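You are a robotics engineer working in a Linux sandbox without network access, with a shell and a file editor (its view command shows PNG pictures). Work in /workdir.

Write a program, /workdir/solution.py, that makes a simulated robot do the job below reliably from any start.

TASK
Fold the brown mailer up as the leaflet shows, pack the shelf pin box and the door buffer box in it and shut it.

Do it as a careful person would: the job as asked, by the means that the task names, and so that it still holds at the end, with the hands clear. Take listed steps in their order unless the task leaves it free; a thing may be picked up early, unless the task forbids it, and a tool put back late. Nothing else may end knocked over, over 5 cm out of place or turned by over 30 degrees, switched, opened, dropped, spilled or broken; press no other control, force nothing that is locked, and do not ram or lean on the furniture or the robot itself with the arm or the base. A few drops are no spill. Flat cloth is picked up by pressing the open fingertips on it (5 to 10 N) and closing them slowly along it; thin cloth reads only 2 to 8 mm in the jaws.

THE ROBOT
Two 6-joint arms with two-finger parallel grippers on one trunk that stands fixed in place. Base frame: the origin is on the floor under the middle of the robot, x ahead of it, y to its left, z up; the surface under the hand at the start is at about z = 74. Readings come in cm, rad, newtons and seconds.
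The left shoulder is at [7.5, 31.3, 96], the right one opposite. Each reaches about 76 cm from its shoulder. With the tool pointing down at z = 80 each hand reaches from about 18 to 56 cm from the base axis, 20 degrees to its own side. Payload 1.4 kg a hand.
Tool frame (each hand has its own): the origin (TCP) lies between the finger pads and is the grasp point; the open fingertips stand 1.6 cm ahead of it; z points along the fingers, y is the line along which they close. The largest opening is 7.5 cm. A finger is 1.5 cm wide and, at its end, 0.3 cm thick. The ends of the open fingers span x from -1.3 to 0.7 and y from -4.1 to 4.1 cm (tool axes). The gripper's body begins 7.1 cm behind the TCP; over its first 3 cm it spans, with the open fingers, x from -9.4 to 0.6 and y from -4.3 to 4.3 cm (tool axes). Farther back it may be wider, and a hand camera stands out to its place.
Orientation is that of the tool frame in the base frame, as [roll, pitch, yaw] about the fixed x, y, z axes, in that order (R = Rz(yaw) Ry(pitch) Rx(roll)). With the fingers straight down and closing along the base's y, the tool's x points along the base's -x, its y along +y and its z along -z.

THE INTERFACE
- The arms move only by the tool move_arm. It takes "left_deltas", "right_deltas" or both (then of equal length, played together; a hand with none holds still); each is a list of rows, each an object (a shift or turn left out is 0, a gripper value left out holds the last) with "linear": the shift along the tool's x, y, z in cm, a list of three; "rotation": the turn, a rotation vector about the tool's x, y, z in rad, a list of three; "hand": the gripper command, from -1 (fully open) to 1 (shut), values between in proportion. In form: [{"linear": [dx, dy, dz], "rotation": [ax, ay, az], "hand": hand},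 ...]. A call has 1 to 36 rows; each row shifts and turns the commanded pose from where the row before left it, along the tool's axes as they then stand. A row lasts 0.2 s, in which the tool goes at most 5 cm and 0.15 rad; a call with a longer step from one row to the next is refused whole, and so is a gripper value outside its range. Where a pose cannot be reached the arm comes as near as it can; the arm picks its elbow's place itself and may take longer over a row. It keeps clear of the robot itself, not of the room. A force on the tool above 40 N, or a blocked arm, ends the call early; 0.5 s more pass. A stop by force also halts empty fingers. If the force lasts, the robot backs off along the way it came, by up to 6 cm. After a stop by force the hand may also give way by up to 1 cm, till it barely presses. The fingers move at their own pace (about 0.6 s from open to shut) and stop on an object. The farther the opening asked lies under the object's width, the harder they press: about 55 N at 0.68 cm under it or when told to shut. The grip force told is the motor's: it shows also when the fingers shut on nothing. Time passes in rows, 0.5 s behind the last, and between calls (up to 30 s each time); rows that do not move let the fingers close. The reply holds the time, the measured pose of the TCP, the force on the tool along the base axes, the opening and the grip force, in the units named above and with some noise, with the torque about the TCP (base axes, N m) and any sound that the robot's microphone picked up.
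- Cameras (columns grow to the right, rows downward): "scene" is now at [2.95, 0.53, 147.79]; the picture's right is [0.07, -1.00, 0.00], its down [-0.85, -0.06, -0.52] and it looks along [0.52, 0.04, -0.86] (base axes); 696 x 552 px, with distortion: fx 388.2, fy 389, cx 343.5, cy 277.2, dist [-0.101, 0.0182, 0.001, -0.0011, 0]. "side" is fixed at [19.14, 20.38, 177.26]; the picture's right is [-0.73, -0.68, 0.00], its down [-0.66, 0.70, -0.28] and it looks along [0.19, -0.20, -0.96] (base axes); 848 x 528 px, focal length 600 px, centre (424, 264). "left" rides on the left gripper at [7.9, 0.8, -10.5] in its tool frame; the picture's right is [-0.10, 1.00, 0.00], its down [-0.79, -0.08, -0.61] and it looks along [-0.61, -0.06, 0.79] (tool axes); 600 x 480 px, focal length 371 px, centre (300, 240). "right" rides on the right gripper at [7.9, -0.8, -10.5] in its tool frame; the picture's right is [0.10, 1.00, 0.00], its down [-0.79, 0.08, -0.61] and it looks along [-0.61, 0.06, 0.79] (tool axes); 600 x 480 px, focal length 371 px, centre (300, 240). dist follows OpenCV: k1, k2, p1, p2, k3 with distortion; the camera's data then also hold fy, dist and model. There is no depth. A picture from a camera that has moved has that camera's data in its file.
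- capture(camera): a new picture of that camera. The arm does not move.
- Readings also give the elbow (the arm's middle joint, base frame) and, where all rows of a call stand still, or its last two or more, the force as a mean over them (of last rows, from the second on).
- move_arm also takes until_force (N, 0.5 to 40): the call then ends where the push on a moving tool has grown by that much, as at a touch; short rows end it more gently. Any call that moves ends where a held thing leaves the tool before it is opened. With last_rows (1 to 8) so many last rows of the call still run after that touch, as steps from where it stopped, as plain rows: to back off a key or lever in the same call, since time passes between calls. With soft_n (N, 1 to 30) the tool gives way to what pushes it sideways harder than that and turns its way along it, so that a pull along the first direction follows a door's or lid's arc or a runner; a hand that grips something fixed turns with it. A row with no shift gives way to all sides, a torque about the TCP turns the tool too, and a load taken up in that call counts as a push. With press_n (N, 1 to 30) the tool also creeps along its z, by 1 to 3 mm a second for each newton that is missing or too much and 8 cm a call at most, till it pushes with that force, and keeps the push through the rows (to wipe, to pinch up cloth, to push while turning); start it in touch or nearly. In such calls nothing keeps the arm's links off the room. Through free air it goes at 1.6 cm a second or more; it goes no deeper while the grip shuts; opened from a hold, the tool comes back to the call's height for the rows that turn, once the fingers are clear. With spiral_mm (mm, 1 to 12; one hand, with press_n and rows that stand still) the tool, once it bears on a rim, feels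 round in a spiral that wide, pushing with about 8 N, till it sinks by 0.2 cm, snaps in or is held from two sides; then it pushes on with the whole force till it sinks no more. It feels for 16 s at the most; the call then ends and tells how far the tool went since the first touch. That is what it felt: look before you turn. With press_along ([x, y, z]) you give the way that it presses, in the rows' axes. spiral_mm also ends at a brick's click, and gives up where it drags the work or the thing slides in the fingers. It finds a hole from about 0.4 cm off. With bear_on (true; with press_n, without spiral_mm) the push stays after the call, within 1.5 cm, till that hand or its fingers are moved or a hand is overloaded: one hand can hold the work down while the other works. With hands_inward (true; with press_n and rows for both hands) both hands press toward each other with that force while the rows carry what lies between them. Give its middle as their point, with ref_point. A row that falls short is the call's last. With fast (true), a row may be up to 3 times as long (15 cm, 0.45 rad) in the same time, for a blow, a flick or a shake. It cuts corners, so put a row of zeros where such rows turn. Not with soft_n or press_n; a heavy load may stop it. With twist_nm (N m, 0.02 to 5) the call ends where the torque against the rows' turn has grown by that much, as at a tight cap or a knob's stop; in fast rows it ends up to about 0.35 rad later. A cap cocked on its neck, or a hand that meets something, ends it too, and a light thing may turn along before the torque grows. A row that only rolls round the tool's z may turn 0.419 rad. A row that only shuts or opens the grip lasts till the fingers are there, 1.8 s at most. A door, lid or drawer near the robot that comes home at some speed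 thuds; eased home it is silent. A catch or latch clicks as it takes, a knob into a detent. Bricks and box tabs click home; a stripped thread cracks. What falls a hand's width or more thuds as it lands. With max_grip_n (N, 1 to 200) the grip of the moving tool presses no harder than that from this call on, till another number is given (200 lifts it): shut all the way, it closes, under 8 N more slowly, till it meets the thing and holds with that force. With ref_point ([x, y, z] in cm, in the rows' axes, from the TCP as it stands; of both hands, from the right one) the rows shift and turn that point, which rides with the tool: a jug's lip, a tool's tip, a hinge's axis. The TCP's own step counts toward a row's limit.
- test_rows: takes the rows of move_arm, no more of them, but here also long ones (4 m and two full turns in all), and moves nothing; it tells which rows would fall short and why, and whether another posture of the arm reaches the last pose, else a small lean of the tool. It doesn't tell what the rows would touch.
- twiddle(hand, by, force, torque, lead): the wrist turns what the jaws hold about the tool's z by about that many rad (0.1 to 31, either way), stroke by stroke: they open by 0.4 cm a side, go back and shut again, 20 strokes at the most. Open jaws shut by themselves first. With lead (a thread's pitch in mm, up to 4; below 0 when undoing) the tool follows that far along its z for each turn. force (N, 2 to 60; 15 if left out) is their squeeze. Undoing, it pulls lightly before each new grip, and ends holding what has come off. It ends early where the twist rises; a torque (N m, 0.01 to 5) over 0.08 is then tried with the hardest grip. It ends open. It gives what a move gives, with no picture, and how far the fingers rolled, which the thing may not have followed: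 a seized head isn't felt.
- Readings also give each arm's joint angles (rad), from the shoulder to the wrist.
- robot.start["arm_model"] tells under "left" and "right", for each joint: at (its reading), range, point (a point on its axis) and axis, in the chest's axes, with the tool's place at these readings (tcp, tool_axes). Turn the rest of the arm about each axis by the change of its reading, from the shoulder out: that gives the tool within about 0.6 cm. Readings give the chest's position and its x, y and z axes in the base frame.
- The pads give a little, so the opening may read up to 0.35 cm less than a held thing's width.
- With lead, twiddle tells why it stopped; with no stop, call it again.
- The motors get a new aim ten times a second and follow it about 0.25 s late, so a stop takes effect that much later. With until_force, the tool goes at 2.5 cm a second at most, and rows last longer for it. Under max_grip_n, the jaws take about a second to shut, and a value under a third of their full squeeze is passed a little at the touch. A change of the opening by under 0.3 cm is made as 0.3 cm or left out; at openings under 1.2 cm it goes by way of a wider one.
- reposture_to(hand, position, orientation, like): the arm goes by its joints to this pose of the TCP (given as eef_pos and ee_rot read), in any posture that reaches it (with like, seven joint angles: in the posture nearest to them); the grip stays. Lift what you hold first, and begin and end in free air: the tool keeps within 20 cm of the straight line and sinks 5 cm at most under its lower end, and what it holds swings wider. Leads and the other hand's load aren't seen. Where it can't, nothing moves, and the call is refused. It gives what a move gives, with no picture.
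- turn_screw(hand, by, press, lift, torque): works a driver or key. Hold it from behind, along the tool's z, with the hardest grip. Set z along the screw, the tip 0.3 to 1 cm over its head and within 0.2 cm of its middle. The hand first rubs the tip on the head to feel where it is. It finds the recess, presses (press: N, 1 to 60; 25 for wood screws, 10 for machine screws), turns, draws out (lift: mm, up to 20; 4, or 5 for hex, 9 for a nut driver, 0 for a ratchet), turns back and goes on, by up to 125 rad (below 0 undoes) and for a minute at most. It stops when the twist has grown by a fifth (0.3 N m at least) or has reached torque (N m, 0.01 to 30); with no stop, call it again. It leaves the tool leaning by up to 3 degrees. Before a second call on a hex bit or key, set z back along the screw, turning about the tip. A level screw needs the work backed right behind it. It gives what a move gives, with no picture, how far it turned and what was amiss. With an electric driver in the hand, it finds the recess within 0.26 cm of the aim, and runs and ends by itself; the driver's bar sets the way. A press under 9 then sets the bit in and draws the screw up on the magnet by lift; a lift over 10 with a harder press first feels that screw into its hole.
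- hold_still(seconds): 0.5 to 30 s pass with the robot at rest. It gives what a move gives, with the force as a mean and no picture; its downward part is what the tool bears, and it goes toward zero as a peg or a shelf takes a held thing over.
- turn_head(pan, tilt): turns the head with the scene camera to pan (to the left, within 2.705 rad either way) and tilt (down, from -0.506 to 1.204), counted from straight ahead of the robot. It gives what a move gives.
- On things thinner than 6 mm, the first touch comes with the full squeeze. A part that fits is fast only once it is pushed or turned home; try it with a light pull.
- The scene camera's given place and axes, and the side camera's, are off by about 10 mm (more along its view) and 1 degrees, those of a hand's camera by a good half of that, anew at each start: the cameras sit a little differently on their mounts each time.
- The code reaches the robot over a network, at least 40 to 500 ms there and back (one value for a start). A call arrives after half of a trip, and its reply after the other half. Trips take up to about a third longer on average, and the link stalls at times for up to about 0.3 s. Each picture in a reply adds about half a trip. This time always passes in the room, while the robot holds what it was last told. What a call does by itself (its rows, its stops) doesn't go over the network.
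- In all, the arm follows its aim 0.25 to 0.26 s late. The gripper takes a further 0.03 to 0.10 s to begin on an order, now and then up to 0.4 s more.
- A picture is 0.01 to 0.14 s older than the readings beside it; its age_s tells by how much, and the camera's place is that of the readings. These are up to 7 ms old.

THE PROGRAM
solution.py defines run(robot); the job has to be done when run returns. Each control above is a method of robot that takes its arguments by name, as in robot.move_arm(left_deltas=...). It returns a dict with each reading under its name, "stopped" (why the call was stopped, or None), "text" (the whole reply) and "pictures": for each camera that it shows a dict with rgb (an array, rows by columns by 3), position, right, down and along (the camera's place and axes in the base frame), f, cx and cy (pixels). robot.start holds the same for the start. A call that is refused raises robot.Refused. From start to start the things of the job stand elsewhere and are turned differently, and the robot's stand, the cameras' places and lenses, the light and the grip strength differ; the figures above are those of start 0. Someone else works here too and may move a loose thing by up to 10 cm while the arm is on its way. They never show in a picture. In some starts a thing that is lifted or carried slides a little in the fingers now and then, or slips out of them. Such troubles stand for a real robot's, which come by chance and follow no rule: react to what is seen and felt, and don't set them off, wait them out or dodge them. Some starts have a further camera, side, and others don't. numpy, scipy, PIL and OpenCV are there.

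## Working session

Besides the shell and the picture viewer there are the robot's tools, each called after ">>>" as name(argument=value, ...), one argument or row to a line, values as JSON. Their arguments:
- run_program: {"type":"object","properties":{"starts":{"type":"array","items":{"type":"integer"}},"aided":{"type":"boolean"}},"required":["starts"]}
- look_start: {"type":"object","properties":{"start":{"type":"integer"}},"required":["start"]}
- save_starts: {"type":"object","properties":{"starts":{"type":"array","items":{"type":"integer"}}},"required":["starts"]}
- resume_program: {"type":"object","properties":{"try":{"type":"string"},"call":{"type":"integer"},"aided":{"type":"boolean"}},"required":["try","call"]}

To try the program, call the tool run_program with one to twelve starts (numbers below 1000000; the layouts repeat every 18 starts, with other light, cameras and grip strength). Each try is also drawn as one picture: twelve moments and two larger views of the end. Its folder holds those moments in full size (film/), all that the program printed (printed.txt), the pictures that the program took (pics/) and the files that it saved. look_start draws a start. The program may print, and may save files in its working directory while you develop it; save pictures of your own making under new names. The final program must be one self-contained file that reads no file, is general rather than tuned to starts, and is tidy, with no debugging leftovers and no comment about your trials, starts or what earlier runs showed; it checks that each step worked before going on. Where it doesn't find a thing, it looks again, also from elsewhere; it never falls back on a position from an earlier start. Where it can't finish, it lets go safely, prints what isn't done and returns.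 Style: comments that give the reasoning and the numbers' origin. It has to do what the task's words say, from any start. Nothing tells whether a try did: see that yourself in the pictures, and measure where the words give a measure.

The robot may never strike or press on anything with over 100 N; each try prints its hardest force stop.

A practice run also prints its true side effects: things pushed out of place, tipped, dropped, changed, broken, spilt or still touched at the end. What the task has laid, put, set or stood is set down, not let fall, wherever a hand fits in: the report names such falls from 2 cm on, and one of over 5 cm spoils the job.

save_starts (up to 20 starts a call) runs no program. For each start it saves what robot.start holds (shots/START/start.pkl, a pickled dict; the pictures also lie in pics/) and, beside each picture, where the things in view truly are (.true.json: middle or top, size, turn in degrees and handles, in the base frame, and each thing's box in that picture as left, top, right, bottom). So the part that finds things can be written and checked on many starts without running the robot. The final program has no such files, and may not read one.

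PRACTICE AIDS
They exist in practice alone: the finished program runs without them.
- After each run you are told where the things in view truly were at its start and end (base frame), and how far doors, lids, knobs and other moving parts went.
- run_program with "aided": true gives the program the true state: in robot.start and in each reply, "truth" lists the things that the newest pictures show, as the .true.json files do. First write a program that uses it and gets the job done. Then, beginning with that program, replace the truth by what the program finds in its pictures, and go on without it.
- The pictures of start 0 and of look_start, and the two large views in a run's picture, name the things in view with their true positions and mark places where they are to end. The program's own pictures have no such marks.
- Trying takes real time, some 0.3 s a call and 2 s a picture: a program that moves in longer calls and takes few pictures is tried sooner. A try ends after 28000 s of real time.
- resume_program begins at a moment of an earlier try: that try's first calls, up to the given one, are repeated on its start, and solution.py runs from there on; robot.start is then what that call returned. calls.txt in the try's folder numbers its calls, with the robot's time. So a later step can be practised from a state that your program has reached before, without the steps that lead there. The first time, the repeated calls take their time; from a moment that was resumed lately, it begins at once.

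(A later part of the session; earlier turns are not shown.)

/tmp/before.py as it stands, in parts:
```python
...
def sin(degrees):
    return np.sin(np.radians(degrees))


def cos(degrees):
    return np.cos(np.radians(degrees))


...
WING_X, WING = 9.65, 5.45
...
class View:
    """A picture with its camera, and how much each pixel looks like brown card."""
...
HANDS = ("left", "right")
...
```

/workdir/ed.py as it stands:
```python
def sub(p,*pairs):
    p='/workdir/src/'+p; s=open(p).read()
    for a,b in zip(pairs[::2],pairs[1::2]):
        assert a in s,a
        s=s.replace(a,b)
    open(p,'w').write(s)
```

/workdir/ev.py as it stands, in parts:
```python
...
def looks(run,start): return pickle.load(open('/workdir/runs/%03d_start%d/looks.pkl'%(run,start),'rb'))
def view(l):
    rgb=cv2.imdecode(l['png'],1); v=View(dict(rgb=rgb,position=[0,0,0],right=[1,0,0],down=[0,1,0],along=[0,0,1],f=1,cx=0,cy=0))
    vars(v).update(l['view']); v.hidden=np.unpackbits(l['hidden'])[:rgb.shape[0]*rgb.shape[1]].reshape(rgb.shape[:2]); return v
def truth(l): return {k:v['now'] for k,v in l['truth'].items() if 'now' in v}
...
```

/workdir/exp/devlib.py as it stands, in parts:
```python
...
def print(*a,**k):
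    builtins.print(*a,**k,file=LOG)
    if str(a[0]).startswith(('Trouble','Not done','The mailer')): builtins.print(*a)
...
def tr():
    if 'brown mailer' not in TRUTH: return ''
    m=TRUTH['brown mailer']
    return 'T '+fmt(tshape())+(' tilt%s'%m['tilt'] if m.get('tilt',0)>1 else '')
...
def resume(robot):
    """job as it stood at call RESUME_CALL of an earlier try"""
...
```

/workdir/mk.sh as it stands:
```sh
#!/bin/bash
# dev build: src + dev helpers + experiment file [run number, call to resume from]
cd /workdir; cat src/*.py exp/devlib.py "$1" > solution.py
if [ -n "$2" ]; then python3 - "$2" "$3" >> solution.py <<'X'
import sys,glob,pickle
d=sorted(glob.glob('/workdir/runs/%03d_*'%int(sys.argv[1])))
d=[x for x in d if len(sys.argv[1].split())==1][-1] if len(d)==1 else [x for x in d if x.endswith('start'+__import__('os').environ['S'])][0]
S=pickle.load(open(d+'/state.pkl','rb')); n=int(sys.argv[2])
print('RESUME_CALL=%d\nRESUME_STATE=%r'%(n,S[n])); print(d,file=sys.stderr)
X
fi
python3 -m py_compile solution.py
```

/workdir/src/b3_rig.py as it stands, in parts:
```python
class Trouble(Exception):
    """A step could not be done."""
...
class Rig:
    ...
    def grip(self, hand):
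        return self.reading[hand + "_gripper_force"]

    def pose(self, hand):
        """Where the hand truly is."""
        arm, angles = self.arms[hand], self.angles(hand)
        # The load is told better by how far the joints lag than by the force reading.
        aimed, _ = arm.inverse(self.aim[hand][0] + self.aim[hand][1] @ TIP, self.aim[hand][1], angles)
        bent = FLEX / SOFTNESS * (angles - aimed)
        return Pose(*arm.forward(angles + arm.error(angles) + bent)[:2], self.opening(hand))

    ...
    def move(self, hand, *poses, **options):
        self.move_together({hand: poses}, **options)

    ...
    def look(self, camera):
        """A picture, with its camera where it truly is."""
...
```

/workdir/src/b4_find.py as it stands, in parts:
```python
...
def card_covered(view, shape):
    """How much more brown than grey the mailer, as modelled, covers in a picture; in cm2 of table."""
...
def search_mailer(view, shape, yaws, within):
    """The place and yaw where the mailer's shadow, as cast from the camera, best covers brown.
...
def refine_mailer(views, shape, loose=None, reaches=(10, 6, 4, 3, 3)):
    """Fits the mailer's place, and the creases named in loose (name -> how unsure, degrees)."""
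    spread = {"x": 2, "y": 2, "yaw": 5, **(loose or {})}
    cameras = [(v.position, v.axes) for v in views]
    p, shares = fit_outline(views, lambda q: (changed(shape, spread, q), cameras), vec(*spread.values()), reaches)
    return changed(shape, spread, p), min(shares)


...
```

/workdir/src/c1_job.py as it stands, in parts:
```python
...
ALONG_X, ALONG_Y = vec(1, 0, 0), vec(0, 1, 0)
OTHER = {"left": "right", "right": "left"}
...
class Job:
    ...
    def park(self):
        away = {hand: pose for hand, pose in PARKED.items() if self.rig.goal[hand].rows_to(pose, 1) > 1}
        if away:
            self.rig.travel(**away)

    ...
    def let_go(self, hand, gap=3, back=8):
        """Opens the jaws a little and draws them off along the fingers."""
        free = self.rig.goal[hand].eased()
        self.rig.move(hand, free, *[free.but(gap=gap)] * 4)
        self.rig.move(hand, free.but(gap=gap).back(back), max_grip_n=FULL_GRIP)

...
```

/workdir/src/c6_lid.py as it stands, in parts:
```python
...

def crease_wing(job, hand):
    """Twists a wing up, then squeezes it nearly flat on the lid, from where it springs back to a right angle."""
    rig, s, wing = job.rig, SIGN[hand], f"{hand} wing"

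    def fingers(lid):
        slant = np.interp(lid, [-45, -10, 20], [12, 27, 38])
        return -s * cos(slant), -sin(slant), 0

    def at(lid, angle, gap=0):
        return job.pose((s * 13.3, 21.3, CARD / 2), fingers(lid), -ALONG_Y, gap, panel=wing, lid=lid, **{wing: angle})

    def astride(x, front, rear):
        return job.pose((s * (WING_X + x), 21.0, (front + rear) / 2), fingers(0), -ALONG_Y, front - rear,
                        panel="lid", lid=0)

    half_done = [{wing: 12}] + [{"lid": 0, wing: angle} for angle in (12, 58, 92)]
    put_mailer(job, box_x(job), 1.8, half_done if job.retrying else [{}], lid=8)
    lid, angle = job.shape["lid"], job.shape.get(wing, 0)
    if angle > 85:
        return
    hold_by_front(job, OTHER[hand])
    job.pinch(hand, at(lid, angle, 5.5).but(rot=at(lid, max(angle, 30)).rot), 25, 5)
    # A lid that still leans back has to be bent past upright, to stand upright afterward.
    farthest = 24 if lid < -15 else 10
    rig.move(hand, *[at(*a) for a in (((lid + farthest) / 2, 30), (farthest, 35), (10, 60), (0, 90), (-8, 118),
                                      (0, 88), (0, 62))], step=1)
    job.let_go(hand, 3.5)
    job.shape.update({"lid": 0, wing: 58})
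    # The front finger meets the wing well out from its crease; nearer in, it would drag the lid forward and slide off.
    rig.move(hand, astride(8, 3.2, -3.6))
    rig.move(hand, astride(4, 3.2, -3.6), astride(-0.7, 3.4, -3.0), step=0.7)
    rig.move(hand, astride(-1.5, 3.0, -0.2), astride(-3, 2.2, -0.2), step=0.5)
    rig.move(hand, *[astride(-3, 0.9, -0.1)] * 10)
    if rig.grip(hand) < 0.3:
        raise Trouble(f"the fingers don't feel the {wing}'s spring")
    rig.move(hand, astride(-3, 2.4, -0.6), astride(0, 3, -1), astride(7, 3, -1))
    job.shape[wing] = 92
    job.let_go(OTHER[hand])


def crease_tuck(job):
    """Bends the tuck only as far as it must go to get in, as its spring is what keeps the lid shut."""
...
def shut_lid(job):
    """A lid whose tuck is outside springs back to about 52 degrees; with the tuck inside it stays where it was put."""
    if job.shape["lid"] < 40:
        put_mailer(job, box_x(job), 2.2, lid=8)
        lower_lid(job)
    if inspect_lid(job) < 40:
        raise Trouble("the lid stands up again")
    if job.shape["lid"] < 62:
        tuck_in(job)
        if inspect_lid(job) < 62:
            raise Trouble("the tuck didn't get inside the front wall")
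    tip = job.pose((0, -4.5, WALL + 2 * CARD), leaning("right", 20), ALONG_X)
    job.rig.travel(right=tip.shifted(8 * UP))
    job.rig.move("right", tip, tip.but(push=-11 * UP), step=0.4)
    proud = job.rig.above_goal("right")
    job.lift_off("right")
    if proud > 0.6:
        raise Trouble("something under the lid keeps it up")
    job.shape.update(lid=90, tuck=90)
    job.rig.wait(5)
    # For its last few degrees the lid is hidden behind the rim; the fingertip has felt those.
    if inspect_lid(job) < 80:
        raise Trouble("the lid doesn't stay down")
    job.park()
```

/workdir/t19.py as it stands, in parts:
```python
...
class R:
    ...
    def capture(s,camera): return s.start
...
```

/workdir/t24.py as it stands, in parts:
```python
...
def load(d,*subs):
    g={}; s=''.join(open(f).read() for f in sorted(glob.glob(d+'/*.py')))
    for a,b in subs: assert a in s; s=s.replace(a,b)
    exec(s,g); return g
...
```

>>> resume_program(
  try="099_start720499",
  call=278,
  aided=true,
)

```text
start 720499: the program ran to its end; ended at 810 s after 2 calls; force stops 0; side effects: spares front is still touched; picture: runs/102_start720499/film.png
truly, at the start (base frame, cm): brown mailer middle [24.9, 1.6, 74.1], turned -78.0 degrees; shelf pin box middle [59.4, 39.4, 74.9], turned 70.0 degrees; brown mailer inside top [25.3, 1.7, 74.3], turned -78.0 degrees; door buffer box middle [47.2, -44.2, 74.9], turned 169.0 degrees; brown mailer left inner wall middle [20.6, 22.1, 74.1], turned to 0.0 degrees (shut 90.0, open 0.0); brown mailer right inner wall middle [29.2, -18.8, 74.1], turned to 0.0 degrees (shut 90.0, open 0.0); brown mailer left wall top middle [21.3, 18.8, 74.1], turned to 0.0 degrees (shut 90.0, open 0.0); brown mailer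 right wall top middle [28.5, -15.5, 74.1], turned to 0.0 degrees (shut 90.0, open 0.0); brown mailer left back ear middle [31.6, 16.8, 74.1], turned to 0.0 degrees (shut 90.0, open 0.0); brown mailer left outer wall middle [22.0, 15.3, 74.1], turned to 0.0 degrees (shut 90.0, open 0.0); brown mailer left lid wing middle [41.6, 17.5, 74.1], turned to 0.0 degrees (shut 90.0, open 0.0); brown mailer right front ear middle [18.2, -13.5, 74.1], turned to -0.0 degrees (shut 90.0, open 0.0); brown mailer right outer wall middle [27.8, -12.1, 74.1], turned to 0.0 degrees (shut 90.0, open 0.0)
truly, at the end (base frame, cm): brown mailer middle [40.6, 0.9, 74.2], turned -95.0 degrees; shelf pin box middle [41.3, 4.9, 75.3], turned -5.0 degrees; brown mailer inside top [41.0, 0.8, 74.3], turned -95.0 degrees; door buffer box middle [40.5, -3.2, 75.2], turned 175.0 degrees; brown mailer left lid wing middle [46.9, 11.4, 87.3], turned to 57.1 degrees (shut 90.0, open 0.0); brown mailer right front ear middle [36.1, -9.3, 77.2], turned to 89.6 degrees (shut 90.0, open 0.0); brown mailer right inner wall middle [39.7, -9.2, 77.3], turned to 88.2 degrees (shut 90.0, open 0.0); brown mailer right wall top middle [39.7, -9.6, 80.4], turned to 91.1 degrees (shut 90.0, open 0.0); brown mailer right outer wall middle [39.7, -9.9, 77.3], turned to 89.6 degrees (shut 90.0, open 0.0); brown mailer front wall middle [34.0, 1.4, 77.3], turned to 90.1 degrees (shut 90.0, open 0.0); brown mailer left wall top middle [41.5, 11.4, 80.4], turned to 91.7 degrees (shut 90.0, open 0.0); brown mailer lid middle [47.9, 0.2, 86.9], turned to -4.5 degrees (shut 90.0, open 0.0); brown mailer left back ear middle [45.2, 11.0, 77.2], turned to 89.6 degrees (shut 90.0, open 0.0); brown mailer left outer wall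 middle [41.6, 11.7, 77.3], turned to 89.6 degrees (shut 90.0, open 0.0); brown mailer left inner wall middle [41.5, 11.0, 77.3], turned to 87.6 degrees (shut 90.0, open 0.0); brown mailer tuck flap middle [48.7, 0.2, 96.2], turned to -1.4 degrees (shut 90.0, open 0.0)
truly, parts that move: brown mailer left inner wall turns from 90 (shut) to 0 (open) degrees: 0 at the start, 0 to 87.6 on the way, 87.6 at the end; brown mailer right inner wall turns from 90 (shut) to 0 (open) degrees: 0 at the start, 0 to 88.2 on the way, 88.2 at the end; brown mailer left wall top turns from 90 (shut) to 0 (open) degrees: 0 at the start, 0 to 91.7 on the way, 91.7 at the end; brown mailer right wall top turns from 90 (shut) to 0 (open) degrees: 0 at the start, 0 to 91.1 on the way, 91.1 at the end; brown mailer left back ear turns from 90 (shut) to 0 (open) degrees: 0 at the start, 0 to 89.6 on the way, 89.6 at the end; brown mailer left outer wall turns from 90 (shut) to 0 (open) degrees: 0 at the start, 0 to 89.6 on the way, 89.6 at the end; brown mailer left lid wing turns from 90 (shut) to 0 (open) degrees: 0 at the start, 0 to 105 on the way, 57.1 at the end; brown mailer right front ear turns from 90 (shut) to 0 (open) degrees: -0 at the start, -0 to 89.6 on the way, 89.6 at the end
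T 40.6 0.9 -95 f90 l-4 E0,90,90,90 L90,92,88 R90,91,88 W57,0
{'left_eef_pos': [47.56, 11.03, 88.53], 'left_ee_rot': [-3.117, 1.002, 1.545], 'left_wrist_force': [1.7, 0.1, -0.2], 'left_wrist_torque': [-0.05, 0.01, -0.02], 'left_finger_gap': 6.53, 'left_gripper_force': 0.0, 'left_joint angles': [0.173, 0.646, 0.0, 1.515, 0.803, 0.579, -1.342], 'left_elbow': [23.61, 26.9, 117.09]}
```

```bash
cd /workdir && grep -n "WING\|wing" src/a_geom.py; ls -d runs/094_* | head -1; for f in runs/09[0-4]_*/log.txt runs/08[5-9]_*/log.txt; do grep -A0 "crease_wing<f [lr] -\?1[67]\.[0-9],[67]\.[0-9].* g6\.[789]" $f | grep -oE "( l-?[0-9]+)? (E[0-9,]* )?(L[0-9,]* )?(R[0-9,]* )?W[0-9,-]+" | sed 's/ [ELR][0-9,]*//g' | tr '\n' ';'; done | fold -w 200; echo; grep -h "LOOK.*W9[0-9],[12]" runs/09[0-4]_*/log.txt | sed 's/ [ELR][0-9][0-9,]*//g' | head -30
```

```text
3:The order is the leaflet's: back and front wall, ears, sides, and after the packing the wings,
78:WING_X, WING = 9.65, 5.45
90:        "lid": ("back", (0, LID_Y), (1, 0, 0), both([(WING_X, LID_Y), (WING_X, TUCK_Y)])),
101:        "wing": ("lid", WING_X, [(WING_X, 13.15), (10.9, 13.5), (12.2, 14.35), (13.5, 15.8),
102:                                 (WING_X + WING, 18.5), (WING_X + WING, 23.4), (WING_X, 25.25)]),
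runs/094_start632
 l3 W60,19; W59,19; l3 W91,60; l2 W60,19; l2 W93,60; l3 W59,19; l2 W92,58; W60,19; l2 W92,60; W58,19; l2 W92,60; W60,18; l2 W90,60; W59,19; W60,19; W92,59; l3 W61,19; l3 W93,59; l3 W60,19; l2 W93,60; 
W59,18; l2 W93,59; W58,19; l3 W90,59; W59,19; l3 W92,60; l3 W92,60; W60,19; W92,60; l2 W92,59; W60,18; W91,58; l2 W60,19; l2 W93,60; l2 W59,19; l2 W90,59; W60,19; W92,60; l2 W59,19; l2 W92,59; W59,19;
 l2 W90,60; W59,19; l2 W60,19; l2 W91,60; l2 W60,19; l2 W59,18; l3 W100,59; l3 W61,19; l2 W100,60; W59,19; l2 W99,59; W61,19; l2 W60,16; l2 W100,59; l2 W59,19; W59,19; l2 W99,59; W59,19; W99,59; l2 W6
1,19; W99,59; W59,19; l2 W99,59; l2 W59,19; l2 W99,59;
  LOOK 41.7 0.6 -95 f90 b90 W98,18 | T 41.2 0.8 -94 f90 b90 l2 W91,19
  LOOK 41.8 -0.2 -93 f90 b90 W92,18 | T 42.9 -0.8 -94 f90 b90 W91,19
  LOOK 41.5 0.0 -92 f90 b90 W92,18 | T 42.2 -0.4 -92 f90 b90 l3 W93,19
  LOOK 41.7 -0.1 264 f90 b90 W92,18 | T 42.0 -0.6 -97 f90 b90 l3 W92,19
  LOOK 42.7 -0.5 -95 f90 b90 W92,18 | T 43.2 0.4 -94 f90 b90 W93,19
  LOOK 42.5 0.8 -94 f90 b90 W92,18 | T 42.0 2.0 -92 f90 b90 W92,19
  LOOK 42.3 -0.0 -95 f90 b90 W92,18 | T 43.0 0.3 -95 f90 b91 l2 W90,18
  LOOK 42.0 0.1 -93 f90 b90 W92,18 | T 42.2 0.3 -93 f90 b90 l2 W92,19
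  LOOK 42.2 -0.0 -93 f90 b90 W92,18 | T 42.6 0.5 -92 f90 b90 W92,19
  LOOK 41.5 -0.4 -96 f90 b90 l-2 W92,18 | T 42.7 0.7 -95 f90 b90 W93,19
  LOOK 42.6 0.2 -91 f90 b90 W92,18 | T 43.6 0.1 -91 f91 b90 W93,19
  LOOK 42.6 0.0 -95 f90 b90 W92,18 | T 42.6 1.2 -93 f90 b90 l2 W93,18
  LOOK 42.4 1.0 -96 f90 b90 l-2 W92,18 | T 41.8 1.0 -95 f90 b90 W90,19
  LOOK 41.5 -0.2 -96 f90 b90 W92,18 | T 42.8 -0.8 -97 f90 b90 l2 W92,19
  LOOK 41.7 0.5 -95 f90 b90 W92,18 | T 42.4 0.1 -95 f90 b90 l3 W92,19
  LOOK 42.0 0.0 -94 f90 b90 W92,18 | T 42.6 0.8 -93 f90 b91 l4 W92,19
  LOOK 42.4 0.8 -92 f90 b90 W92,18 | T 41.9 2.1 -90 f90 b90 l-3 W92,19
  LOOK 42.4 0.8 -92 f90 b90 W92,18 | T 41.9 2.1 -90 f90 b90 l-3 W92,19
  LOOK 41.7 -0.4 -96 f90 b90 l-2 W92,18 | T 42.4 -1.7 -98 f90 b90 l2 W91,18
  LOOK 41.3 -0.1 -91 f90 b90 l-2 W92,18 | T 40.9 0.1 -90 f90 b90 W93,19
  LOOK 41.6 -0.2 265 f90 b90 W92,18 | T 41.9 -0.7 -96 f90 b90 l2 W90,19
  LOOK 42.1 -0.2 -95 f90 b90 W92,18 | T 42.7 0.7 -94 f90 b90 W92,19
  LOOK 41.3 0.5 -94 f90 b90 l-2 W92,18 | T 41.5 0.5 -94 f90 b90 l2 W92,19
  LOOK 41.6 1.3 -92 f90 b90 W92,18 | T 41.4 1.4 -92 f90 b90 l2 W90,19
  LOOK 41.5 0.0 -91 f90 b90 W92,18 | T 41.7 1.1 -90 f90 b90 l2 W91,19
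  LOOK 41.8 0.0 -96 f90 b90 W92,18 | T 43.4 -0.1 -96 f90 b90 l2 W91,19
```

```bash
cd /workdir && cat > exp/k.py <<'X'
def run(robot):
    job=resume(robot); rig=job.rig; hand='left'; s=-1; F=FRONT
    def astride(x, front, rear):
        return job.pose((s * (WING_X + x), 21.0, (front + rear) / 2), (-s*cos(30.7),-sin(30.7),0), -ALONG_Y, front - rear, panel="lid", lid=0)
    def see(): rig.robot.capture(camera='scene'); rig.robot.capture(camera='left'); print('    ',tr())
    see()
    rig.move(hand, astride(8, F, -3.6))
    rig.move(hand, astride(4, F, -3.6), astride(1, F, -3.3), step=0.7); see()
    rig.move(hand, astride(-0.7, F+.2, -3.0), step=0.7); see()
    rig.move(hand, astride(-1.5, F-.2, F-3.4), astride(-3, F-1, F-3.4), step=0.5); see()
    rig.move(hand, *[astride(-3, F-2.3, F-3.3)] * 10); see()
    rig.move(hand, astride(-3, 2.4, -0.6), astride(0, 3, -1), astride(7, 3, -1)); see()
X
(echo FRONT=1.9; cat exp/k.py) > exp/k2.py; S=632 ./mk.sh exp/k2.py 94 337; sed -n '300,345p' runs/094_start632/calls.txt | tr '\n' ';'
```

```text
300 844.9 s move_arm;301 846.7 s move_arm;302 850.7 s move_arm;303 851.0 s capture;304 852.6 s hold_still;305 852.9 s capture;306 853.5 s capture;307 854.0 s capture;308 858.2 s move_arm;309 858.5 s capture;310 860.3 s move_arm;311 863.1 s move_arm;312 867.1 s move_arm;313 868.4 s hold_still;314 869.6 s move_arm;315 873.6 s move_arm;316 876.2 s move_arm;317 878.1 s move_arm;318 879.9 s move_arm;319 881.9 s move_arm;320 883.6 s move_arm;321 887.9 s move_arm;322 888.1 s capture;323 889.8 s hold_still;324 890.0 s capture;325 894.3 s move_arm;326 896.1 s move_arm;327 897.9 s move_arm;328 900.3 s move_arm;329 901.7 s move_arm;330 905.3 s move_arm;331 906.9 s move_arm;332 911.3 s move_arm;333 919.4 s move_arm;334 927.4 s move_arm;335 932.1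 s move_arm;336 934.1 s move_arm;337 935.7 s move_arm;338 938.7 s move_arm;339 942.1 s move_arm;340 944.3 s move_arm;341 947.6 s move_arm;342 949.6 s move_arm;343 952.0 s move_arm;344 953.6 s move_arm;345 954.9 s hold_still;/workdir/runs/094_start632
```

>>> resume_program(
  try="094_start632",
  call=337,
  aided=true,
)

```text
start 632: the program crashed; ended at 952 s after 14 calls; force stops 1, the hardest at 40 N; side effects: spares front is still touched; spares lid is still touched; spares left dust is still touched; picture: runs/103_start632/film.png
truly, at the start (base frame, cm): brown mailer middle [31.2, -2.2, 74.1], turned -110.0 degrees; shelf pin box middle [52.4, 49.0, 74.9], turned -168.0 degrees; brown mailer inside top [31.6, -2.3, 74.3], turned -110.0 degrees; door buffer box middle [55.1, -27.5, 74.9], turned -85.0 degrees; brown mailer back wall middle [40.5, -5.5, 74.1], turned to -0.0 degrees (shut 90.0, open 0.0); brown mailer right outer wall middle [26.5, -15.4, 74.1], turned to 0.0 degrees (shut 90.0, open 0.0); brown mailer right back ear middle [35.8, -18.2, 74.1], turned to 0.0 degrees (shut 90.0, open 0.0); brown mailer right wall top middle [25.3, -18.7, 74.1], turned to 0.0 degrees (shut 90.0, open 0.0); brown mailer front wall middle [22.0, 1.1, 74.1], turned to 0.0 degrees (shut 90.0, open 0.0); brown mailer right front ear middle [17.6, -11.7, 74.1], turned to -0.0 degrees (shut 90.0, open 0.0); brown mailer right inner wall middle [24.2, -21.9, 74.1], turned to 0.0 degrees (shut 90.0, open 0.0); brown mailer lid middle [49.5, -8.7, 74.1], turned to -0.0 degrees (shut 90.0, open 0.0); brown mailer right lid wing middle [45.6, -20.2, 74.1], turned to 0.0 degrees (shut 90.0, open 0.0); brown mailer left outer wall middle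 [35.9, 11.0, 74.1], turned to 0.0 degrees (shut 90.0, open 0.0); brown mailer left back ear middle [44.9, 7.2, 74.1], turned to 0.0 degrees (shut 90.0, open 0.0); brown mailer left front ear middle [26.6, 13.7, 74.1], turned to -0.0 degrees (shut 90.0, open 0.0)
truly, at the end (base frame, cm): brown mailer middle [43.3, -1.3, 74.2], turned -100.0 degrees; shelf pin box middle [44.2, 2.7, 75.3], turned 170.0 degrees; brown mailer inside top [43.7, -1.4, 74.3], turned -100.0 degrees; door buffer box middle [42.8, -5.4, 75.2], turned -10.0 degrees; brown mailer left lid wing middle [50.2, 5.2, 87.1], turned to 155.5 degrees (shut 90.0, open 0.0); brown mailer right front ear middle [37.8, -11.0, 77.2], turned to 89.6 degrees (shut 90.0, open 0.0); brown mailer right wall top middle [41.4, -11.6, 80.5], turned to 88.8 degrees (shut 90.0, open 0.0); brown mailer right inner wall middle [41.5, -11.3, 77.4], turned to 90.6 degrees (shut 90.0, open 0.0); brown mailer right outer wall middle [41.4, -12.0, 77.3], turned to 89.6 degrees (shut 90.0, open 0.0); brown mailer front wall middle [36.7, -0.1, 77.3], turned to 89.8 degrees (shut 90.0, open 0.0); brown mailer lid middle [49.8, -2.4, 86.9], turned to 0.1 degrees (shut 90.0, open 0.0); brown mailer left wall top middle [45.1, 9.1, 80.4], turned to 91.6 degrees (shut 90.0, open 0.0); brown mailer right back ear middle [45.0, -12.3, 77.2], turned to 89.6 degrees (shut 90.0, open 0.0); brown mailer left back ear middle [48.7, 8.4, 77.2], turned to 89.6 degrees (shut 90.0, open 0.0); brown mailer tuck flap middle [49.8, -2.5, 96.2], turned to -1.3 degrees (shut 90.0, open 0.0); brown mailer left inner wall middle [45.0, 8.7, 77.3], turned to 87.7 degrees (shut 90.0, open 0.0)
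truly, parts that move: brown mailer back wall turns from 90 (shut) to 0 (open) degrees: -0 at the start, -0 to 140.5 on the way, 89.8 at the end; brown mailer right outer wall turns from 90 (shut) to 0 (open) degrees: 0 at the start, 0 to 90.4 on the way, 89.6 at the end; brown mailer right back ear turns from 90 (shut) to 0 (open) degrees: 0 at the start, -11.7 to 150.7 on the way, 89.6 at the end; brown mailer right wall top turns from 90 (shut) to 0 (open) degrees: 0 at the start, -0.1 to 99.4 on the way, 88.8 at the end; brown mailer front wall turns from 90 (shut) to 0 (open) degrees: 0 at the start, 0 to 145.4 on the way, 89.8 at the end; brown mailer right front ear turns from 90 (shut) to 0 (open) degrees: -0 at the start, -25.1 to 151.5 on the way, 89.6 at the end; brown mailer right inner wall turns from 90 (shut) to 0 (open) degrees: 0 at the start, 0 to 111.4 on the way, 90.6 at the end; brown mailer lid turns from 90 (shut) to 0 (open) degrees: -0 at the start, -75.4 to 2.2 on the way, 0.1 at the end
Traceback (most recent call last):
  File "solution.py", line 1968, in run
    rig.move(hand, *[astride(-3, F-2.3, F-3.3)] * 10); see()
    ~~~~~~~~^^^^^^^^^^^^^^^^^^^^^^^^^^^^^^^^^^^^^^^^^
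  File "solution.py", line 491, in move
    self.move_together({hand: poses}, **options)
    ~~~~~~~~~~~~~~~~~~^^^^^^^^^^^^^^^^^^^^^^^^^^
  File "solution.py", line 501, in move_together
    self.play(tracks, **options)
    ~~~~~~~~~^^^^^^^^^^^^^^^^^^^
  File "solution.py", line 1920, in _kept
    try: _play(rig,tracks,**k)
         ~~~~~^^^^^^^^^^^^^^^^
  File "solution.py", line 478, in play
    raise Stopped(why or "a hand fell short")
<run_path>.Stopped: stopped in row 4 (left hand): the held thing left the tool; the commanded pose is now the measured one
```

```bash
cd /workdir && cat > last.sh <<'X'
#!/bin/bash
d=$(ls -d runs/* | tail -1); sed 's/ [ELR][0-9-][0-9,-]*//g' $d/log.txt | cut -c1-${1:-140}
X
chmod +x last.sh; ./last.sh | sed 's/|.*//'
```

```text
     T 42.8 -0.8 -97 f90 b90 W59,19
#340  l -17.5,7.8,14.8 e0.1,0.1,0.3 F2,-7,0 g5.34/0.0 
#341  l -10.7,7.7,14.6 e-0.1,0.2,0.1 F-2,6,-0 g5.34/0.1 
     T 42.8 -0.8 -97 f90 b90 W69,19
#344  l -9.3,7.3,14.4 e-0.4,0.1,-0.1 F-2,4,-2 g5.04/0.2 
     T 42.8 -0.8 -97 f90 b90 l-2 W97,19
#347  l -7.8,7.7,14.1 e-1.2,0.6,-0.4 F-7,-1,1 g2.42/1.2 
     T 43.3 -1.3 -100 f90 b90 W116,19
   TEXT 350 stopped in row 4 (left hand): the held thing left the tool; the commanded pose is now the measured one
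#351 recover<play r 6.4,-6.4,4.1 e-0.1,0.2,0.1 F1,0,19 g0.26/58.9 
#351  l -7.5,8.0,14.2 e-0.0,-0.0,-0.0 F-1,0,0 g0.96/2.4 
```

```bash
cd /workdir && cat src/b1_vision.py; grep -n "^def " src/b4_find.py src/b5_things.py; sed -n '/^def search_mailer/,/^def refine_blank/p' src/b4_find.py; ls *.py | tr '\n' ' '
```

```text
# ---------------------------------------------------------------- seeing

def warmth_of(rgb):
    """Red against blue, relative to the brightness, so that shadows drop out."""
    smooth = cv2.GaussianBlur(rgb, (0, 0), 0.8)
    return (smooth[..., 0] - smooth[..., 2]) / (smooth.sum(2) + 20)


def white_balanced(rgb):
    """Takes out a camera's colour cast. Of the least warm part of a picture, the lighter half is the grey table."""
    warmth, light = warmth_of(rgb), rgb.max(2)
    low, high = np.percentile(warmth[light < 250], (8, 32))
    grey = (warmth >= low) & (warmth <= high) & (light < 250)
    # In the sRGB curve, a gain on the light is a gain on the value plus 14.
    cast = rgb[grey & (light >= np.median(light[grey]))].mean(0) + 14
    balanced = np.maximum((rgb + 14) * (cast.mean() / cast) - 14, 0)
    # A channel at the end of its range may have been as light as the lightest, so white stays white.
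    clipped = np.clip((rgb - 235) / 15, 0, 1)
    return balanced + clipped * (balanced.max(2, keepdims=True) - balanced)


class View:
    """A picture with its camera, and how much each pixel looks like brown card."""

    def __init__(self, picture):
        self.rgb = white_balanced(picture["rgb"].astype(np.float32))
        self.warmth = warmth_of(self.rgb)
        self.position = vec(*picture["position"])
        given = np.array([picture["right"], picture["down"], picture["along"]], float).T
        u, _, vt = np.linalg.svd(given)
        self.axes = u @ vt
        self.focal = vec(picture["f"], picture.get("fy", picture["f"]))
        self.centre = vec(picture["cx"], picture["cy"])
        self.dist = picture.get("dist", [0] * 5)
        self.slack = 12 if self.position[2] > 135 else 60       # pixels that an outline may be off
        self.hidden = np.zeros(self.rgb.shape[:2], np.uint8)

    def project(self, points, camera=None):
        position, rot = camera or (self.position, self.axes)
        d = (points - position) @ rot
        x, y = (d[..., i] / np.maximum(d[..., 2], 1) for i in (0, 1))
        k1, k2, p1, p2, k3 = self.dist
        r2 = np.minimum(x * x + y * y, 2)
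        gain = 1 + k1 * r2 + k2 * r2 ** 2 + k3 * r2 ** 3
        bent = [x * gain + 2 * p1 * x * y + p2 * (r2 + 2 * x * x), y * gain + p1 * (r2 + 2 * y * y) + 2 * p2 * x * y]
        return np.stack(bent, -1) * self.focal + self.centre


def sample(image, uv, outside=0):
    uv = uv.astype(np.float32)
    return cv2.remap(image, uv[..., 0], uv[..., 1], cv2.INTER_LINEAR, borderValue=outside)


def fill_hull(mask, uv, value=1):
    hull = cv2.convexHull(np.round(np.clip(uv, -5000, 5000) * 16).astype(np.int32))
    cv2.fillConvexPoly(mask, hull, value, shift=4)


def slab(name):
    """A panel's corners on both faces of the flat card."""
    return np.array([(x, y, z) for z in (0, CARD) for x, y in PANELS[name][3]])


def edge_points(name, spacing=0.6):
    """Points along a panel's edges, on both faces, each with a second one a little farther along."""
    corners = np.array(PANELS[name][3])
    pairs = []
    for a, b in zip(corners, np.roll(corners, -1, 0)):
        count = max(1, round(np.linalg.norm(b - a) / spacing))
        for t in (np.arange(count) + 0.5) / count:
            p = a + (b - a) * t
            pairs += [[(*p, z), (*(p + 0.1 * unit(b - a)), z)] for z in (0, CARD)]
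    return np.array(pairs)


SLABS = {name: slab(name) for name in PANELS}
EDGES = {name: edge_points(name) for name in PANELS}


def mailer_edges(shape):
    placed = placements(shape)
    return np.concatenate([EDGES[name] @ rot.T + shift for name, (rot, shift) in placed.items()])


def match_outline(view, camera, shape, reach):
    """Pairs the outline of the mailer, as modelled, with the nearest step from card to table.

    Returns the model points' indices, the pixels found, the normals there, and the
    number of points that should have been in sight."""
    mask = np.zeros(view.warmth.shape, np.uint8)
    middles = []
    for name, (rot, shift) in placements(shape).items():
        corners = SLABS[name] @ rot.T + shift
        fill_hull(mask, view.project(corners, camera))
        middles += [corners.mean(0)] * len(EDGES[name])
    points = mailer_edges(shape)
    uv = view.project(points, camera)
    along, uv = uv[:, 1] - uv[:, 0], uv[:, 0]
    normal = along[:, ::-1] * [1, -1] / (np.linalg.norm(along, axis=1, keepdims=True) + 1e-9)
    normal *= np.sign(np.sum(normal * (uv - view.project(np.array(middles), camera)), 1))[:, None]
    outside = uv[:, None] + normal[:, None] * vec(1.6, 3.5)[:, None]
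    free = (sample(mask, outside, 1) == 0).all(1) & (sample(view.hidden, outside, 1) == 0).all(1)
    index = np.flatnonzero(free & ((points[:, 0] - camera[0]) @ camera[1][:, 2] > 3))
    if not len(index):
        return index, np.zeros((0, 2)), np.zeros((0, 2)), 0
    steps = np.arange(-reach - 3, reach + 3.1, 0.5)
    rays = uv[index, None] + normal[index, None] * steps[:, None]
    sideways = normal[index, None, ::-1] * [1, -1]
    # The weakest of three parallel rays counts, which drops edges that run another way.
    profiles = [sample(view.warmth, rays + k * sideways) for k in (-3, 0, 3)]
    drop = np.min([p[:, :-8] - p[:, 8:] for p in profiles], 0)
    blocked = sample(view.hidden, rays, 1) > 0
    drop[blocked[:, :-8] | blocked[:, 8:]] = 0
    best = np.argmax(drop * (1 - 0.4 * np.abs(steps[4:-4]) / reach), 1)
    rows = np.arange(len(index))
    window = np.clip(best[:, None] + np.arange(-4, 5), 0, drop.shape[1] - 1)
    weight = np.maximum(drop[rows[:, None], window], 0) ** 2 + 1e-12
    offset = (weight * steps[4:-4][window]).sum(1) / weight.sum(1)
    good = drop[rows, best] > 0.04
    found = uv[index] + normal[index] * offset[:, None]
    return index[good], found[good], normal[index][good], len(index)


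def fit_outline(views, model, spread, reaches, extra=lambda p: np.zeros(0), begin=0):
    """Least squares on outlines. model(p) gives the mailer's shape and each view's camera.

    spread is the standard deviation that p has about zero beforehand; extra(p) gives further
    misses in pixels. Returns p and, for each view, the share of the outline in sight that
    lies where the fit puts it."""
    p = np.zeros(len(spread)) + begin
    for reach in reaches:
        shape, cameras = model(p)
        matches = [match_outline(v, c, shape, min(reach, v.slack)) for v, c in zip(views, cameras)]

        def misses(q):
            shape, cameras = model(q)
            points = mailer_edges(shape)[:, 0]
            return [np.sum((v.project(points[index], c) - found) * normal, 1)
                    for v, c, (index, found, normal, _) in zip(views, cameras, matches)] + [extra(q)]

        miss = np.concatenate(misses(p))
        slope = np.stack([(np.concatenate(misses(p + d)) - miss) * 100 for d in np.diag(spread) / 100], 1)
        step = np.zeros(len(p))
        for _ in range(8):
            # Neighbouring points err together, so each counts as if 3 px uncertain.
            weight = 1 / (1 + ((miss + slope @ step) / max(reach / 4, 0.8)) ** 2) ** 2 / 9
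            weight[len(weight) - len(extra(p)):] = 1
            normal = slope.T * weight
            step = -np.linalg.solve(normal @ slope + np.eye(len(p)), normal @ miss + p / spread)
        p = p + step * spread
    return p, [np.sum(np.abs(m) < 1.5) / max(match[3], 1) for m, match in zip(misses(p), matches)]


def nudged(camera, p):
    """A camera or tool pose, shifted by p[:3] and turned by p[3:] (rad) along its own axes."""
    return camera[0] + camera[1] @ p[:3], camera[1] @ exp_rot(p[3:6])
src/b4_find.py:16:def brownness(warmth, grey):
src/b4_find.py:21:def card_map(view):
src/b4_find.py:29:def card_covered(view, shape):
src/b4_find.py:38:def search_mailer(view, shape, yaws, within):
src/b4_find.py:62:def changed(shape, names, by):
src/b4_find.py:66:def refine_mailer(views, shape, loose=None, reaches=(10, 6, 4, 3, 3)):
src/b4_find.py:74:def refine_blank(scene, shape):
src/b4_find.py:83:def finger_ends(views):
src/b4_find.py:100:def viewing_poses(rig, hand, target):
src/b4_find.py:114:def calibrate(rig, scene, hand_views, shape):
src/b5_things.py:20:def find_item(view, name, floor=TABLE):
src/b5_things.py:52:def find_leaflet(view):
def search_mailer(view, shape, yaws, within):
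    """The place and yaw where the mailer's shadow, as cast from the camera, best covers brown.

    Grey has to lie round it, which rules out the fence and the floor."""
    brown, best = card_map(view), (-np.inf, shape)
    for yaw in yaws:
        shadow = np.zeros(brown.shape, np.uint8)
        for name, (rot, shift) in placements({**shape, "yaw": yaw}).items():
            rays = SLABS[name] @ rot.T + shift - view.position
            on_table = view.position + rays * ((TABLE - view.position[2]) / rays[:, 2:])
            fill_hull(shadow, ((on_table - GRID[0, 0])[:, 1::-1]) / CELL)
        ring = cv2.dilate(shadow, np.ones((9, 9))) - shadow
        left, top, width, height = cv2.boundingRect(ring)
        template = (shadow - 1.5 * ring).astype(np.float32)[top:top + height, left:left + width]
        score = cv2.matchTemplate(brown, template, cv2.TM_CCORR)
        rows, columns = np.indices(score.shape)
        score[np.hypot(rows - top, columns - left) * CELL > within] = -np.inf
        row, column = np.unravel_index(np.argmax(score), score.shape)
        if score[row, column] > best[0]:
            moved = {"x": shape["x"] + (row - top) * CELL, "y": shape["y"] + (column - left) * CELL, "yaw": yaw}
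            best = score[row, column], {**shape, **moved}
    return best[1]


def changed(shape, names, by):
    return {**shape, **{name: shape.get(name, 0) + d for name, d in zip(names, by)}}


def refine_mailer(views, shape, loose=None, reaches=(10, 6, 4, 3, 3)):
    """Fits the mailer's place, and the creases named in loose (name -> how unsure, degrees)."""
    spread = {"x": 2, "y": 2, "yaw": 5, **(loose or {})}
    cameras = [(v.position, v.axes) for v in views]
    p, shares = fit_outline(views, lambda q: (changed(shape, spread, q), cameras), vec(*spread.values()), reaches)
    return changed(shape, spread, p), min(shares)


def refine_blank(scene, shape):
chk.py dev.py dry.py ed.py ev.py kin.py lib0.py mont.py reach.py rect.py solution.py t1.py t10.py t11.py t12.py t13.py t14.py t15.py t16.py t17.py t18.py t19.py t2.py t20.py t21.py t22.py t23.py t24.py t3.py t4.py t5.py t6.py t7.py t8.py t9.py t_drag.py t_insp.py t_insp2.py t_insp3.py t_link.py t_reach.py t_reach2.py tab.py 
```

```bash
cd /workdir && sed -n 1,37p src/b4_find.py; cat t_insp3.py | head -40; cat dev.py | head -40; nproc; cat runs/099_start720499/pics/324_scene.json
```

```text
# ---------------------------------------------------------------- finding the blank, and calibrating on it

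CELL = 0.5
GRID = np.stack(np.meshgrid(np.arange(-10, 105, CELL), np.arange(-75, 75, CELL), [TABLE], indexing="ij"), -1)[:, :, 0]
DOWN = axes(-UP, vec(-1, 0, 0))
# The corner of each open fingertip that stands highest in the hand's picture, from the tip.
FINGER_ENDS = np.array([(0.63, -3.96, -0.05), (0.63, 3.96, -0.05)])
PLACE = ("x", "y", "yaw")
# The errors to be expected (cm, rad), as the robot's description gives them.
HEAD_ERROR = np.r_[[1] * 3, [0.018] * 3]
ARM_ERROR = np.r_[[0.04] * 6, [0.5] * 3, [0.01] * 3]       # the joints, then the hand's camera


def brownness(warmth, grey):
    """1 for brown and -1 for grey; card is warmer than the table by 0.1 or more."""
    return np.clip((warmth - grey - 0.06) / 0.03, -1, 1).astype(np.float32)


def card_map(view):
    """The picture's brownness laid on the table, and 0 where that is not in sight."""
    uv = view.project(GRID)
    warmth, seen = sample(view.warmth, uv), sample(view.hidden, uv, 1) == 0
    near = seen & (np.abs(GRID[..., 0] - 45) < 18) & (np.abs(GRID[..., 1]) < 40)
    return brownness(warmth, np.percentile(warmth[near], 25)) * seen


def card_covered(view, shape):
    """How much more brown than grey the mailer, as modelled, covers in a picture; in cm2 of table."""
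    mask, seen = np.zeros(view.warmth.shape, np.uint8), view.hidden == 0
    for name, (rot, shift) in placements(shape).items():
        fill_hull(mask, view.project(SLABS[name] @ rot.T + shift))
    brown = brownness(view.warmth, np.percentile(view.warmth[seen], 15))
    return np.sum(brown * mask * seen) * ((view.position[2] - TABLE) / view.focal[0]) ** 2


from ev import *
import os,sys
from multiprocessing import Pool
exec(open('t_insp2.py').read().split('def one')[0].split('Pool\n')[1])
def one(d):
    out=[]
    try: L=pickle.load(open(d+'/looks.pkl','rb'))
    except Exception: return out
    for l in L:
        if l['camera']!='scene' or 'look' not in l['who']: continue
        T=truth(l); S=l['shape']; Gs=[]
        if 'back' not in S: continue
        if S.get('front',0)<20 and S.get('front',0)>5: Gs.append(([{"back": back, "lid": lid} for back, lid in ((72, -40), (45, -20), (40, 0), (20, 0), (0, 0))],FOLDED))
        if T.get('left outer',0)>80 and 'tuck' not in S and l['n']>270:
            if 'left wing' in S and S['right wing']>60: Gs.append(([{'tuck':t} for t in (0,30,55)],dict(lid=8)))
            else:
                w='right wing' if 'left wing' in S else 'left wing'; Gs.append(([{}, {"lid": 0, w: 55}],dict(lid=8)))
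        if S.get('left back ear',0)>60 and 'right outer' not in S:
            Gs.append(([side_creases('right', *a) for a in ((0, 0, 0), (25, 0, 0), (45, 10, 15), (52, 55, 45), (90, 80, 100))],FOLDED))
        for G,loose in Gs:
            v=view(l); yaws=S['yaw']+np.arange(-12,13,4)
            fits=[refine_mailer([v], search_mailer(v, {**S, **g}, yaws, 4), loose) for g in G]
            c0=cover(v,fits[0][0]); ks=list(G[-1])
            out.append('%s #%d %s T %s c0 %.0f| '%(d[-12:],l['n'],ks[-1],','.join('%.0f'%T.get(c,0) for c in ks),c0)+'  '.join(','.join('%.0f'%f.get(c,0) for c in ks)+' %.2f[%.0f]'%(s,cover(v,f)-c0) for f,s in fits))
    return out
ds=[d for d in sorted(glob.glob('runs/0[56]*')) if int(d[5:8])>=int(sys.argv[1])]
with Pool(2) as p:
    for o in p.map(one,ds):
        for x in o: print(x)
import pickle,json,glob,sys,os
for f in sorted(glob.glob('/workdir/src/[ab]*.py')): exec(compile(open(f).read(),f,'exec'))
np.set_printoptions(precision=2,suppress=True,linewidth=170)
def load(p):
    c=json.load(open(p+'.json')); c['rgb']=cv2.imread(p+'.png')[...,::-1]; return c
def draw(v,cam,shape,k=1,reach=0):
    im=cv2.resize(np.clip(v.rgb[...,::-1],0,255).astype(np.uint8),None,fx=k,fy=k,interpolation=cv2.INTER_CUBIC)
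    for n,(R,t) in placements(shape).items():
        P=SLABS[n][len(SLABS[n])//2:]@R.T+t
        if ((P-cam[0])@cam[1][:,2]).min()<1: continue
        cv2.polylines(im,[np.round(((v.project(P,cam)+.5)*k-.5)*16).astype(np.int32)],True,(0,0,255),1,cv2.LINE_AA,4)
    if reach:
        i,f,n,_=match_outline(v,cam,shape,reach)
        for q in f: cv2.circle(im,tuple(np.round((q+.5)*k-.5).astype(int)),1,(0,255,0),-1)
    return im
def grid(ims,cols,w):
    ims=[cv2.resize(i,(w,int(w*ims[0].shape[0]/ims[0].shape[1])),interpolation=cv2.INTER_AREA) for i in ims]
    while len(ims)%cols: ims.append(ims[0]*0)
    return np.vstack([np.hstack(ims[i:i+cols]) for i in range(0,len(ims),cols)])
2
{"position": [3.17, 0.01, 148.0], "right": [0.0009, -1.0, 0.0], "down": [-0.8417, -0.0008, -0.5399], "along": [0.5399, 0.0005, -0.8417], "f": 337.3, "cx": 343.5, "cy": 277.2, "fy": 338.0, "dist": [-0.101, 0.0182, 0.001, -0.0011, 0], "model": "radial", "age_s": 0.056}
```

```bash
cd /workdir && cat ev.py; cat > t_wing.py <<'X'
from ev import *
import os,sys
from multiprocessing import Pool
A=(80,70,60,45,30,10)
def line(v,S,tag,T):
    yaws=S['yaw']+np.arange(-12,13,4)
    f,sh=refine_mailer([v], search_mailer(v,S,yaws,4), dict(lid=8) if S['lid']<20 else {})
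    c0=card_covered(v,f); out=[]
    for h in HANDS:
        w=h+' wing'; out.append((tag,h,round(S['lid']),T.get(w,0),sh,[card_covered(v,{**f,w:a})-c0 for a in A]))
    return out
def one(d):
    out=[]
    try: L=pickle.load(open(d+'/looks.pkl','rb'))
    except Exception: return out
    for l in L:
        if l['camera']!='scene' or 'look' not in l['who'] or l['shape'].get('left wing',0)<80: continue
        out+=line(view(l),{**l['shape'],'left wing':92,'right wing':92},d[5:]+'#%d'%l['n'],truth(l))
    return out
if __name__=='__main__':
    ds=[d for d in sorted(glob.glob('runs/0[89]*')) if int(d[5:8])>=84]
    with Pool(2) as p: R=sum(p.map(one,ds),[])
    pickle.dump(R,open('wing.pkl','wb'))
    for lo,hi in((-30,30),(30,62),(62,80),(80,99)):
      for nm,t in(('in',lambda a:a>80),('out',lambda a:a<=80)):
        X=np.array([r[5] for r in R if lo<=r[2]<hi and t(r[3])])
        if len(X): print('lid',lo,nm,len(X),'min',X.min(0).round(0),'med',np.median(X,0).round(0),'max',X.max(0).round(0))
X
time python3 t_wing.py
```

```text
"""offline access to the logged looks: from ev import *; L=looks(run,start); v=view(L[i])"""
import pickle,glob,numpy as np,cv2
src=''.join(open(f).read() for f in sorted(glob.glob('/workdir/src/*.py'))); exec(compile(src,'src','exec'),globals())
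np.set_printoptions(precision=2,suppress=True,linewidth=170)
def looks(run,start): return pickle.load(open('/workdir/runs/%03d_start%d/looks.pkl'%(run,start),'rb'))
def view(l):
    rgb=cv2.imdecode(l['png'],1); v=View(dict(rgb=rgb,position=[0,0,0],right=[1,0,0],down=[0,1,0],along=[0,0,1],f=1,cx=0,cy=0))
    vars(v).update(l['view']); v.hidden=np.unpackbits(l['hidden'])[:rgb.shape[0]*rgb.shape[1]].reshape(rgb.shape[:2]); return v
def truth(l): return {k:v['now'] for k,v in l['truth'].items() if 'now' in v}
def draw(v,shape):
    im=v.rgb[...,::-1].astype(np.uint8).copy(); im[v.hidden>0]=im[v.hidden>0]*.6+(60,0,60)
    for name,(rot,shift) in placements(shape).items():
        cv2.polylines(im,[np.round(v.project(SLABS[name][:len(SLABS[name])//2]@rot.T+shift)).astype(np.int32)],True,(0,255,0),1)
    return im
lid -30 in 185 min [ -7. -13. -18. -24. -29. -31.] med [ -6. -11. -16. -20. -24. -25.] max [ -4.  -9. -13. -17. -20. -20.]
lid -30 out 37 min [ 4.  7. 10. 15. 19. 18.] med [ 5.  8. 11. 16. 21. 21.] max [ 6. 10. 13. 19. 24. 23.]
lid 30 in 74 min [ -1.  -3.  -5.  -9. -12. -17.] med [ -0.  -2.  -3.  -7. -11. -14.] max [  0.  -0.  -2.  -5.  -8. -13.]
lid 62 in 74 min [  0.  -2.  -7. -14. -20. -26.] med [  0.  -1.  -5. -12. -18. -24.] max [  0.   0.  -1.  -7. -13. -18.]
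lid 80 in 74 min [  0.  -1.  -6. -15. -22. -29.] med [  0.   0.  -3. -11. -19. -26.] max [  0.   0.   2.  -3.  -9. -16.]
real	0m21.307s
user	0m38.028s
sys	0m1.327s
```

```bash
cd /workdir && python3 - <<'X'
from ed import sub
sub('c6_lid.py',
'''def crease_wing(job, hand):
''','''def stands_out(job, view, wing, angle):
    """Whether more card than table shows in the strip that a wing at this angle would add to the outline."""
    return card_covered(view, {**job.shape, wing: angle}) > card_covered(view, {**job.shape, wing: 92})


def crease_wing(job, hand):
''',
'''for angle in (12, 58, 92)]''','''for angle in (12, 35, 58, 75, 92)]''',
'''    # The front finger meets the wing well out from its crease; nearer in, it would drag the lid forward and slide off.
    rig.move(hand, astride(8, 3.2, -3.6))
    rig.move(hand, astride(4, 3.2, -3.6), astride(-0.7, 3.4, -3.0), step=0.7)
''','''    # The front finger is aimed halfway out along the wing, so it still meets it if the lid stands 1.5 cm off.
    rig.move(hand, astride(8, 2.4, -3.6))
    rig.move(hand, astride(4, 2.4, -3.6), astride(-0.7, 3.2, -3.0), step=0.7)
''',
'''    if rig.grip(hand) < 0.3:
        raise Trouble(f"the fingers don't feel the {wing}'s spring")
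''','',
'''    job.shape[wing] = 92
    job.let_go(OTHER[hand])
''','''    job.shape[wing] = 92
    job.let_go(OTHER[hand])
    if stands_out(job, job.look(lid=8), wing, 70):
        raise Trouble(f"the {wing} stands too far out to go into the box")
''',
'''        raise Trouble("the lid doesn't stay down")
    job.park()
''','''        raise Trouble("the lid doesn't stay down")
    view = job.look()
    if any(stands_out(job, view, f"{hand} wing", 0) for hand in HANDS):
        raise Trouble("a wing has stayed outside the box")
''')
X
cat > t_wing2.py <<'X'
from ev import *
import json
def load(p):
    c=json.load(open(p+'.json')); c['rgb']=cv2.imread(p+'.png')[...,::-1]; return View(c)
base=[l for l in looks(94,632) if l['camera']=='scene'][-1]['shape']
class J: pass
def one(p,x,y,yaw,lid,tuck,angle):
    v=load(p); S={**base,'x':x,'y':y,'yaw':yaw,'lid':lid,'tuck':tuck}
    J.shape,sh=refine_mailer([v],search_mailer(v,S,yaw+np.arange(-12,13,4),6),dict(lid=8) if lid<20 else {})
    print(p[5:],'%.2f'%sh,[(bool(stands_out(J,v,h+' wing',angle)),round(card_covered(v,{**J.shape,h+' wing':angle})-card_covered(v,J.shape))) for h in HANDS])
for n,lid,tuck,a in((324,0,0,70),(346,0,0,70),(364,2,55,70),(394,90,90,0)): one(f'runs/099_start720499/pics/{n}_scene',40,0,-92,lid,tuck,a)
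for d in sorted(glob.glob('runs/09[589]_*')):
    P=sorted(glob.glob(d+'/pics/*scene.png'))
    one(P[-1][:-4],41,0,-90,90,90,0)
X
python3 t_wing2.py
```

```text
099_start720499/pics/324_scene 0.74 [(True, 9), (True, 7)]
099_start720499/pics/346_scene 0.77 [(True, 10), (False, -12)]
099_start720499/pics/364_scene 0.89 [(True, 7), (False, -10)]
099_start720499/pics/394_scene 0.81 [(True, 27), (False, -31)]
095_start116319/pics/418_scene 0.95 [(False, -28), (False, -14)]
095_start117964/pics/420_scene 0.96 [(False, -28), (False, -6)]
095_start254265/pics/420_scene 0.88 [(False, -22), (False, -25)]
095_start414139/pics/393_scene 0.94 [(False, -29), (False, -3)]
095_start450101/pics/413_scene 0.92 [(False, -28), (False, -23)]
095_start533111/pics/394_scene 0.53 [(False, -26), (False, -9)]
095_start624385/pics/413_scene 0.51 [(False, -9), (False, -5)]
095_start647238/pics/410_scene 0.93 [(False, -25), (False, -9)]
095_start768876/pics/565_scene 0.68 [(False, -12), (False, -9)]
095_start801454/pics/404_scene 0.94 [(False, -25), (False, -26)]
095_start846378/pics/411_scene 0.91 [(False, -26), (False, -9)]
095_start852443/pics/418_scene 0.91 [(False, -24), (False, -19)]
098_start114710/pics/425_scene 0.94 [(False, -23), (False, -7)]
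098_start286658/pics/416_scene 0.95 [(False, -27), (False, -12)]
098_start333058/pics/402_scene 0.95 [(False, -25), (False, -17)]
098_start467667/pics/402_scene 0.94 [(False, -26), (False, -3)]
098_start528240/pics/402_scene 0.95 [(False, -26), (False, -6)]
098_start53751/pics/420_scene 0.94 [(False, -27), (False, -18)]
098_start763985/pics/412_scene 0.96 [(False, -30), (False, -13)]
098_start788474/pics/411_scene 0.79 [(False, -17), (False, -18)]
098_start865861/pics/418_scene 0.94 [(False, -27), (False, -26)]
098_start873820/pics/419_scene 0.80 [(False, -16), (False, -21)]
098_start949596/pics/461_scene 0.95 [(False, -23), (False, -19)]
098_start975004/pics/418_scene 0.96 [(False, -22), (False, -23)]
099_start307853/pics/419_scene 0.80 [(False, -16), (False, -26)]
099_start595787/pics/403_scene 0.96 [(False, -25), (False, -26)]
099_start693159/pics/412_scene 0.91 [(False, -30), (False, -28)]
099_start720499/pics/394_scene 0.81 [(True, 27), (False, -31)]
099_start853651/pics/417_scene 0.95 [(False, -26), (False, -27)]
099_start921168/pics/421_scene 0.78 [(False, -18), (False, -22)]
```

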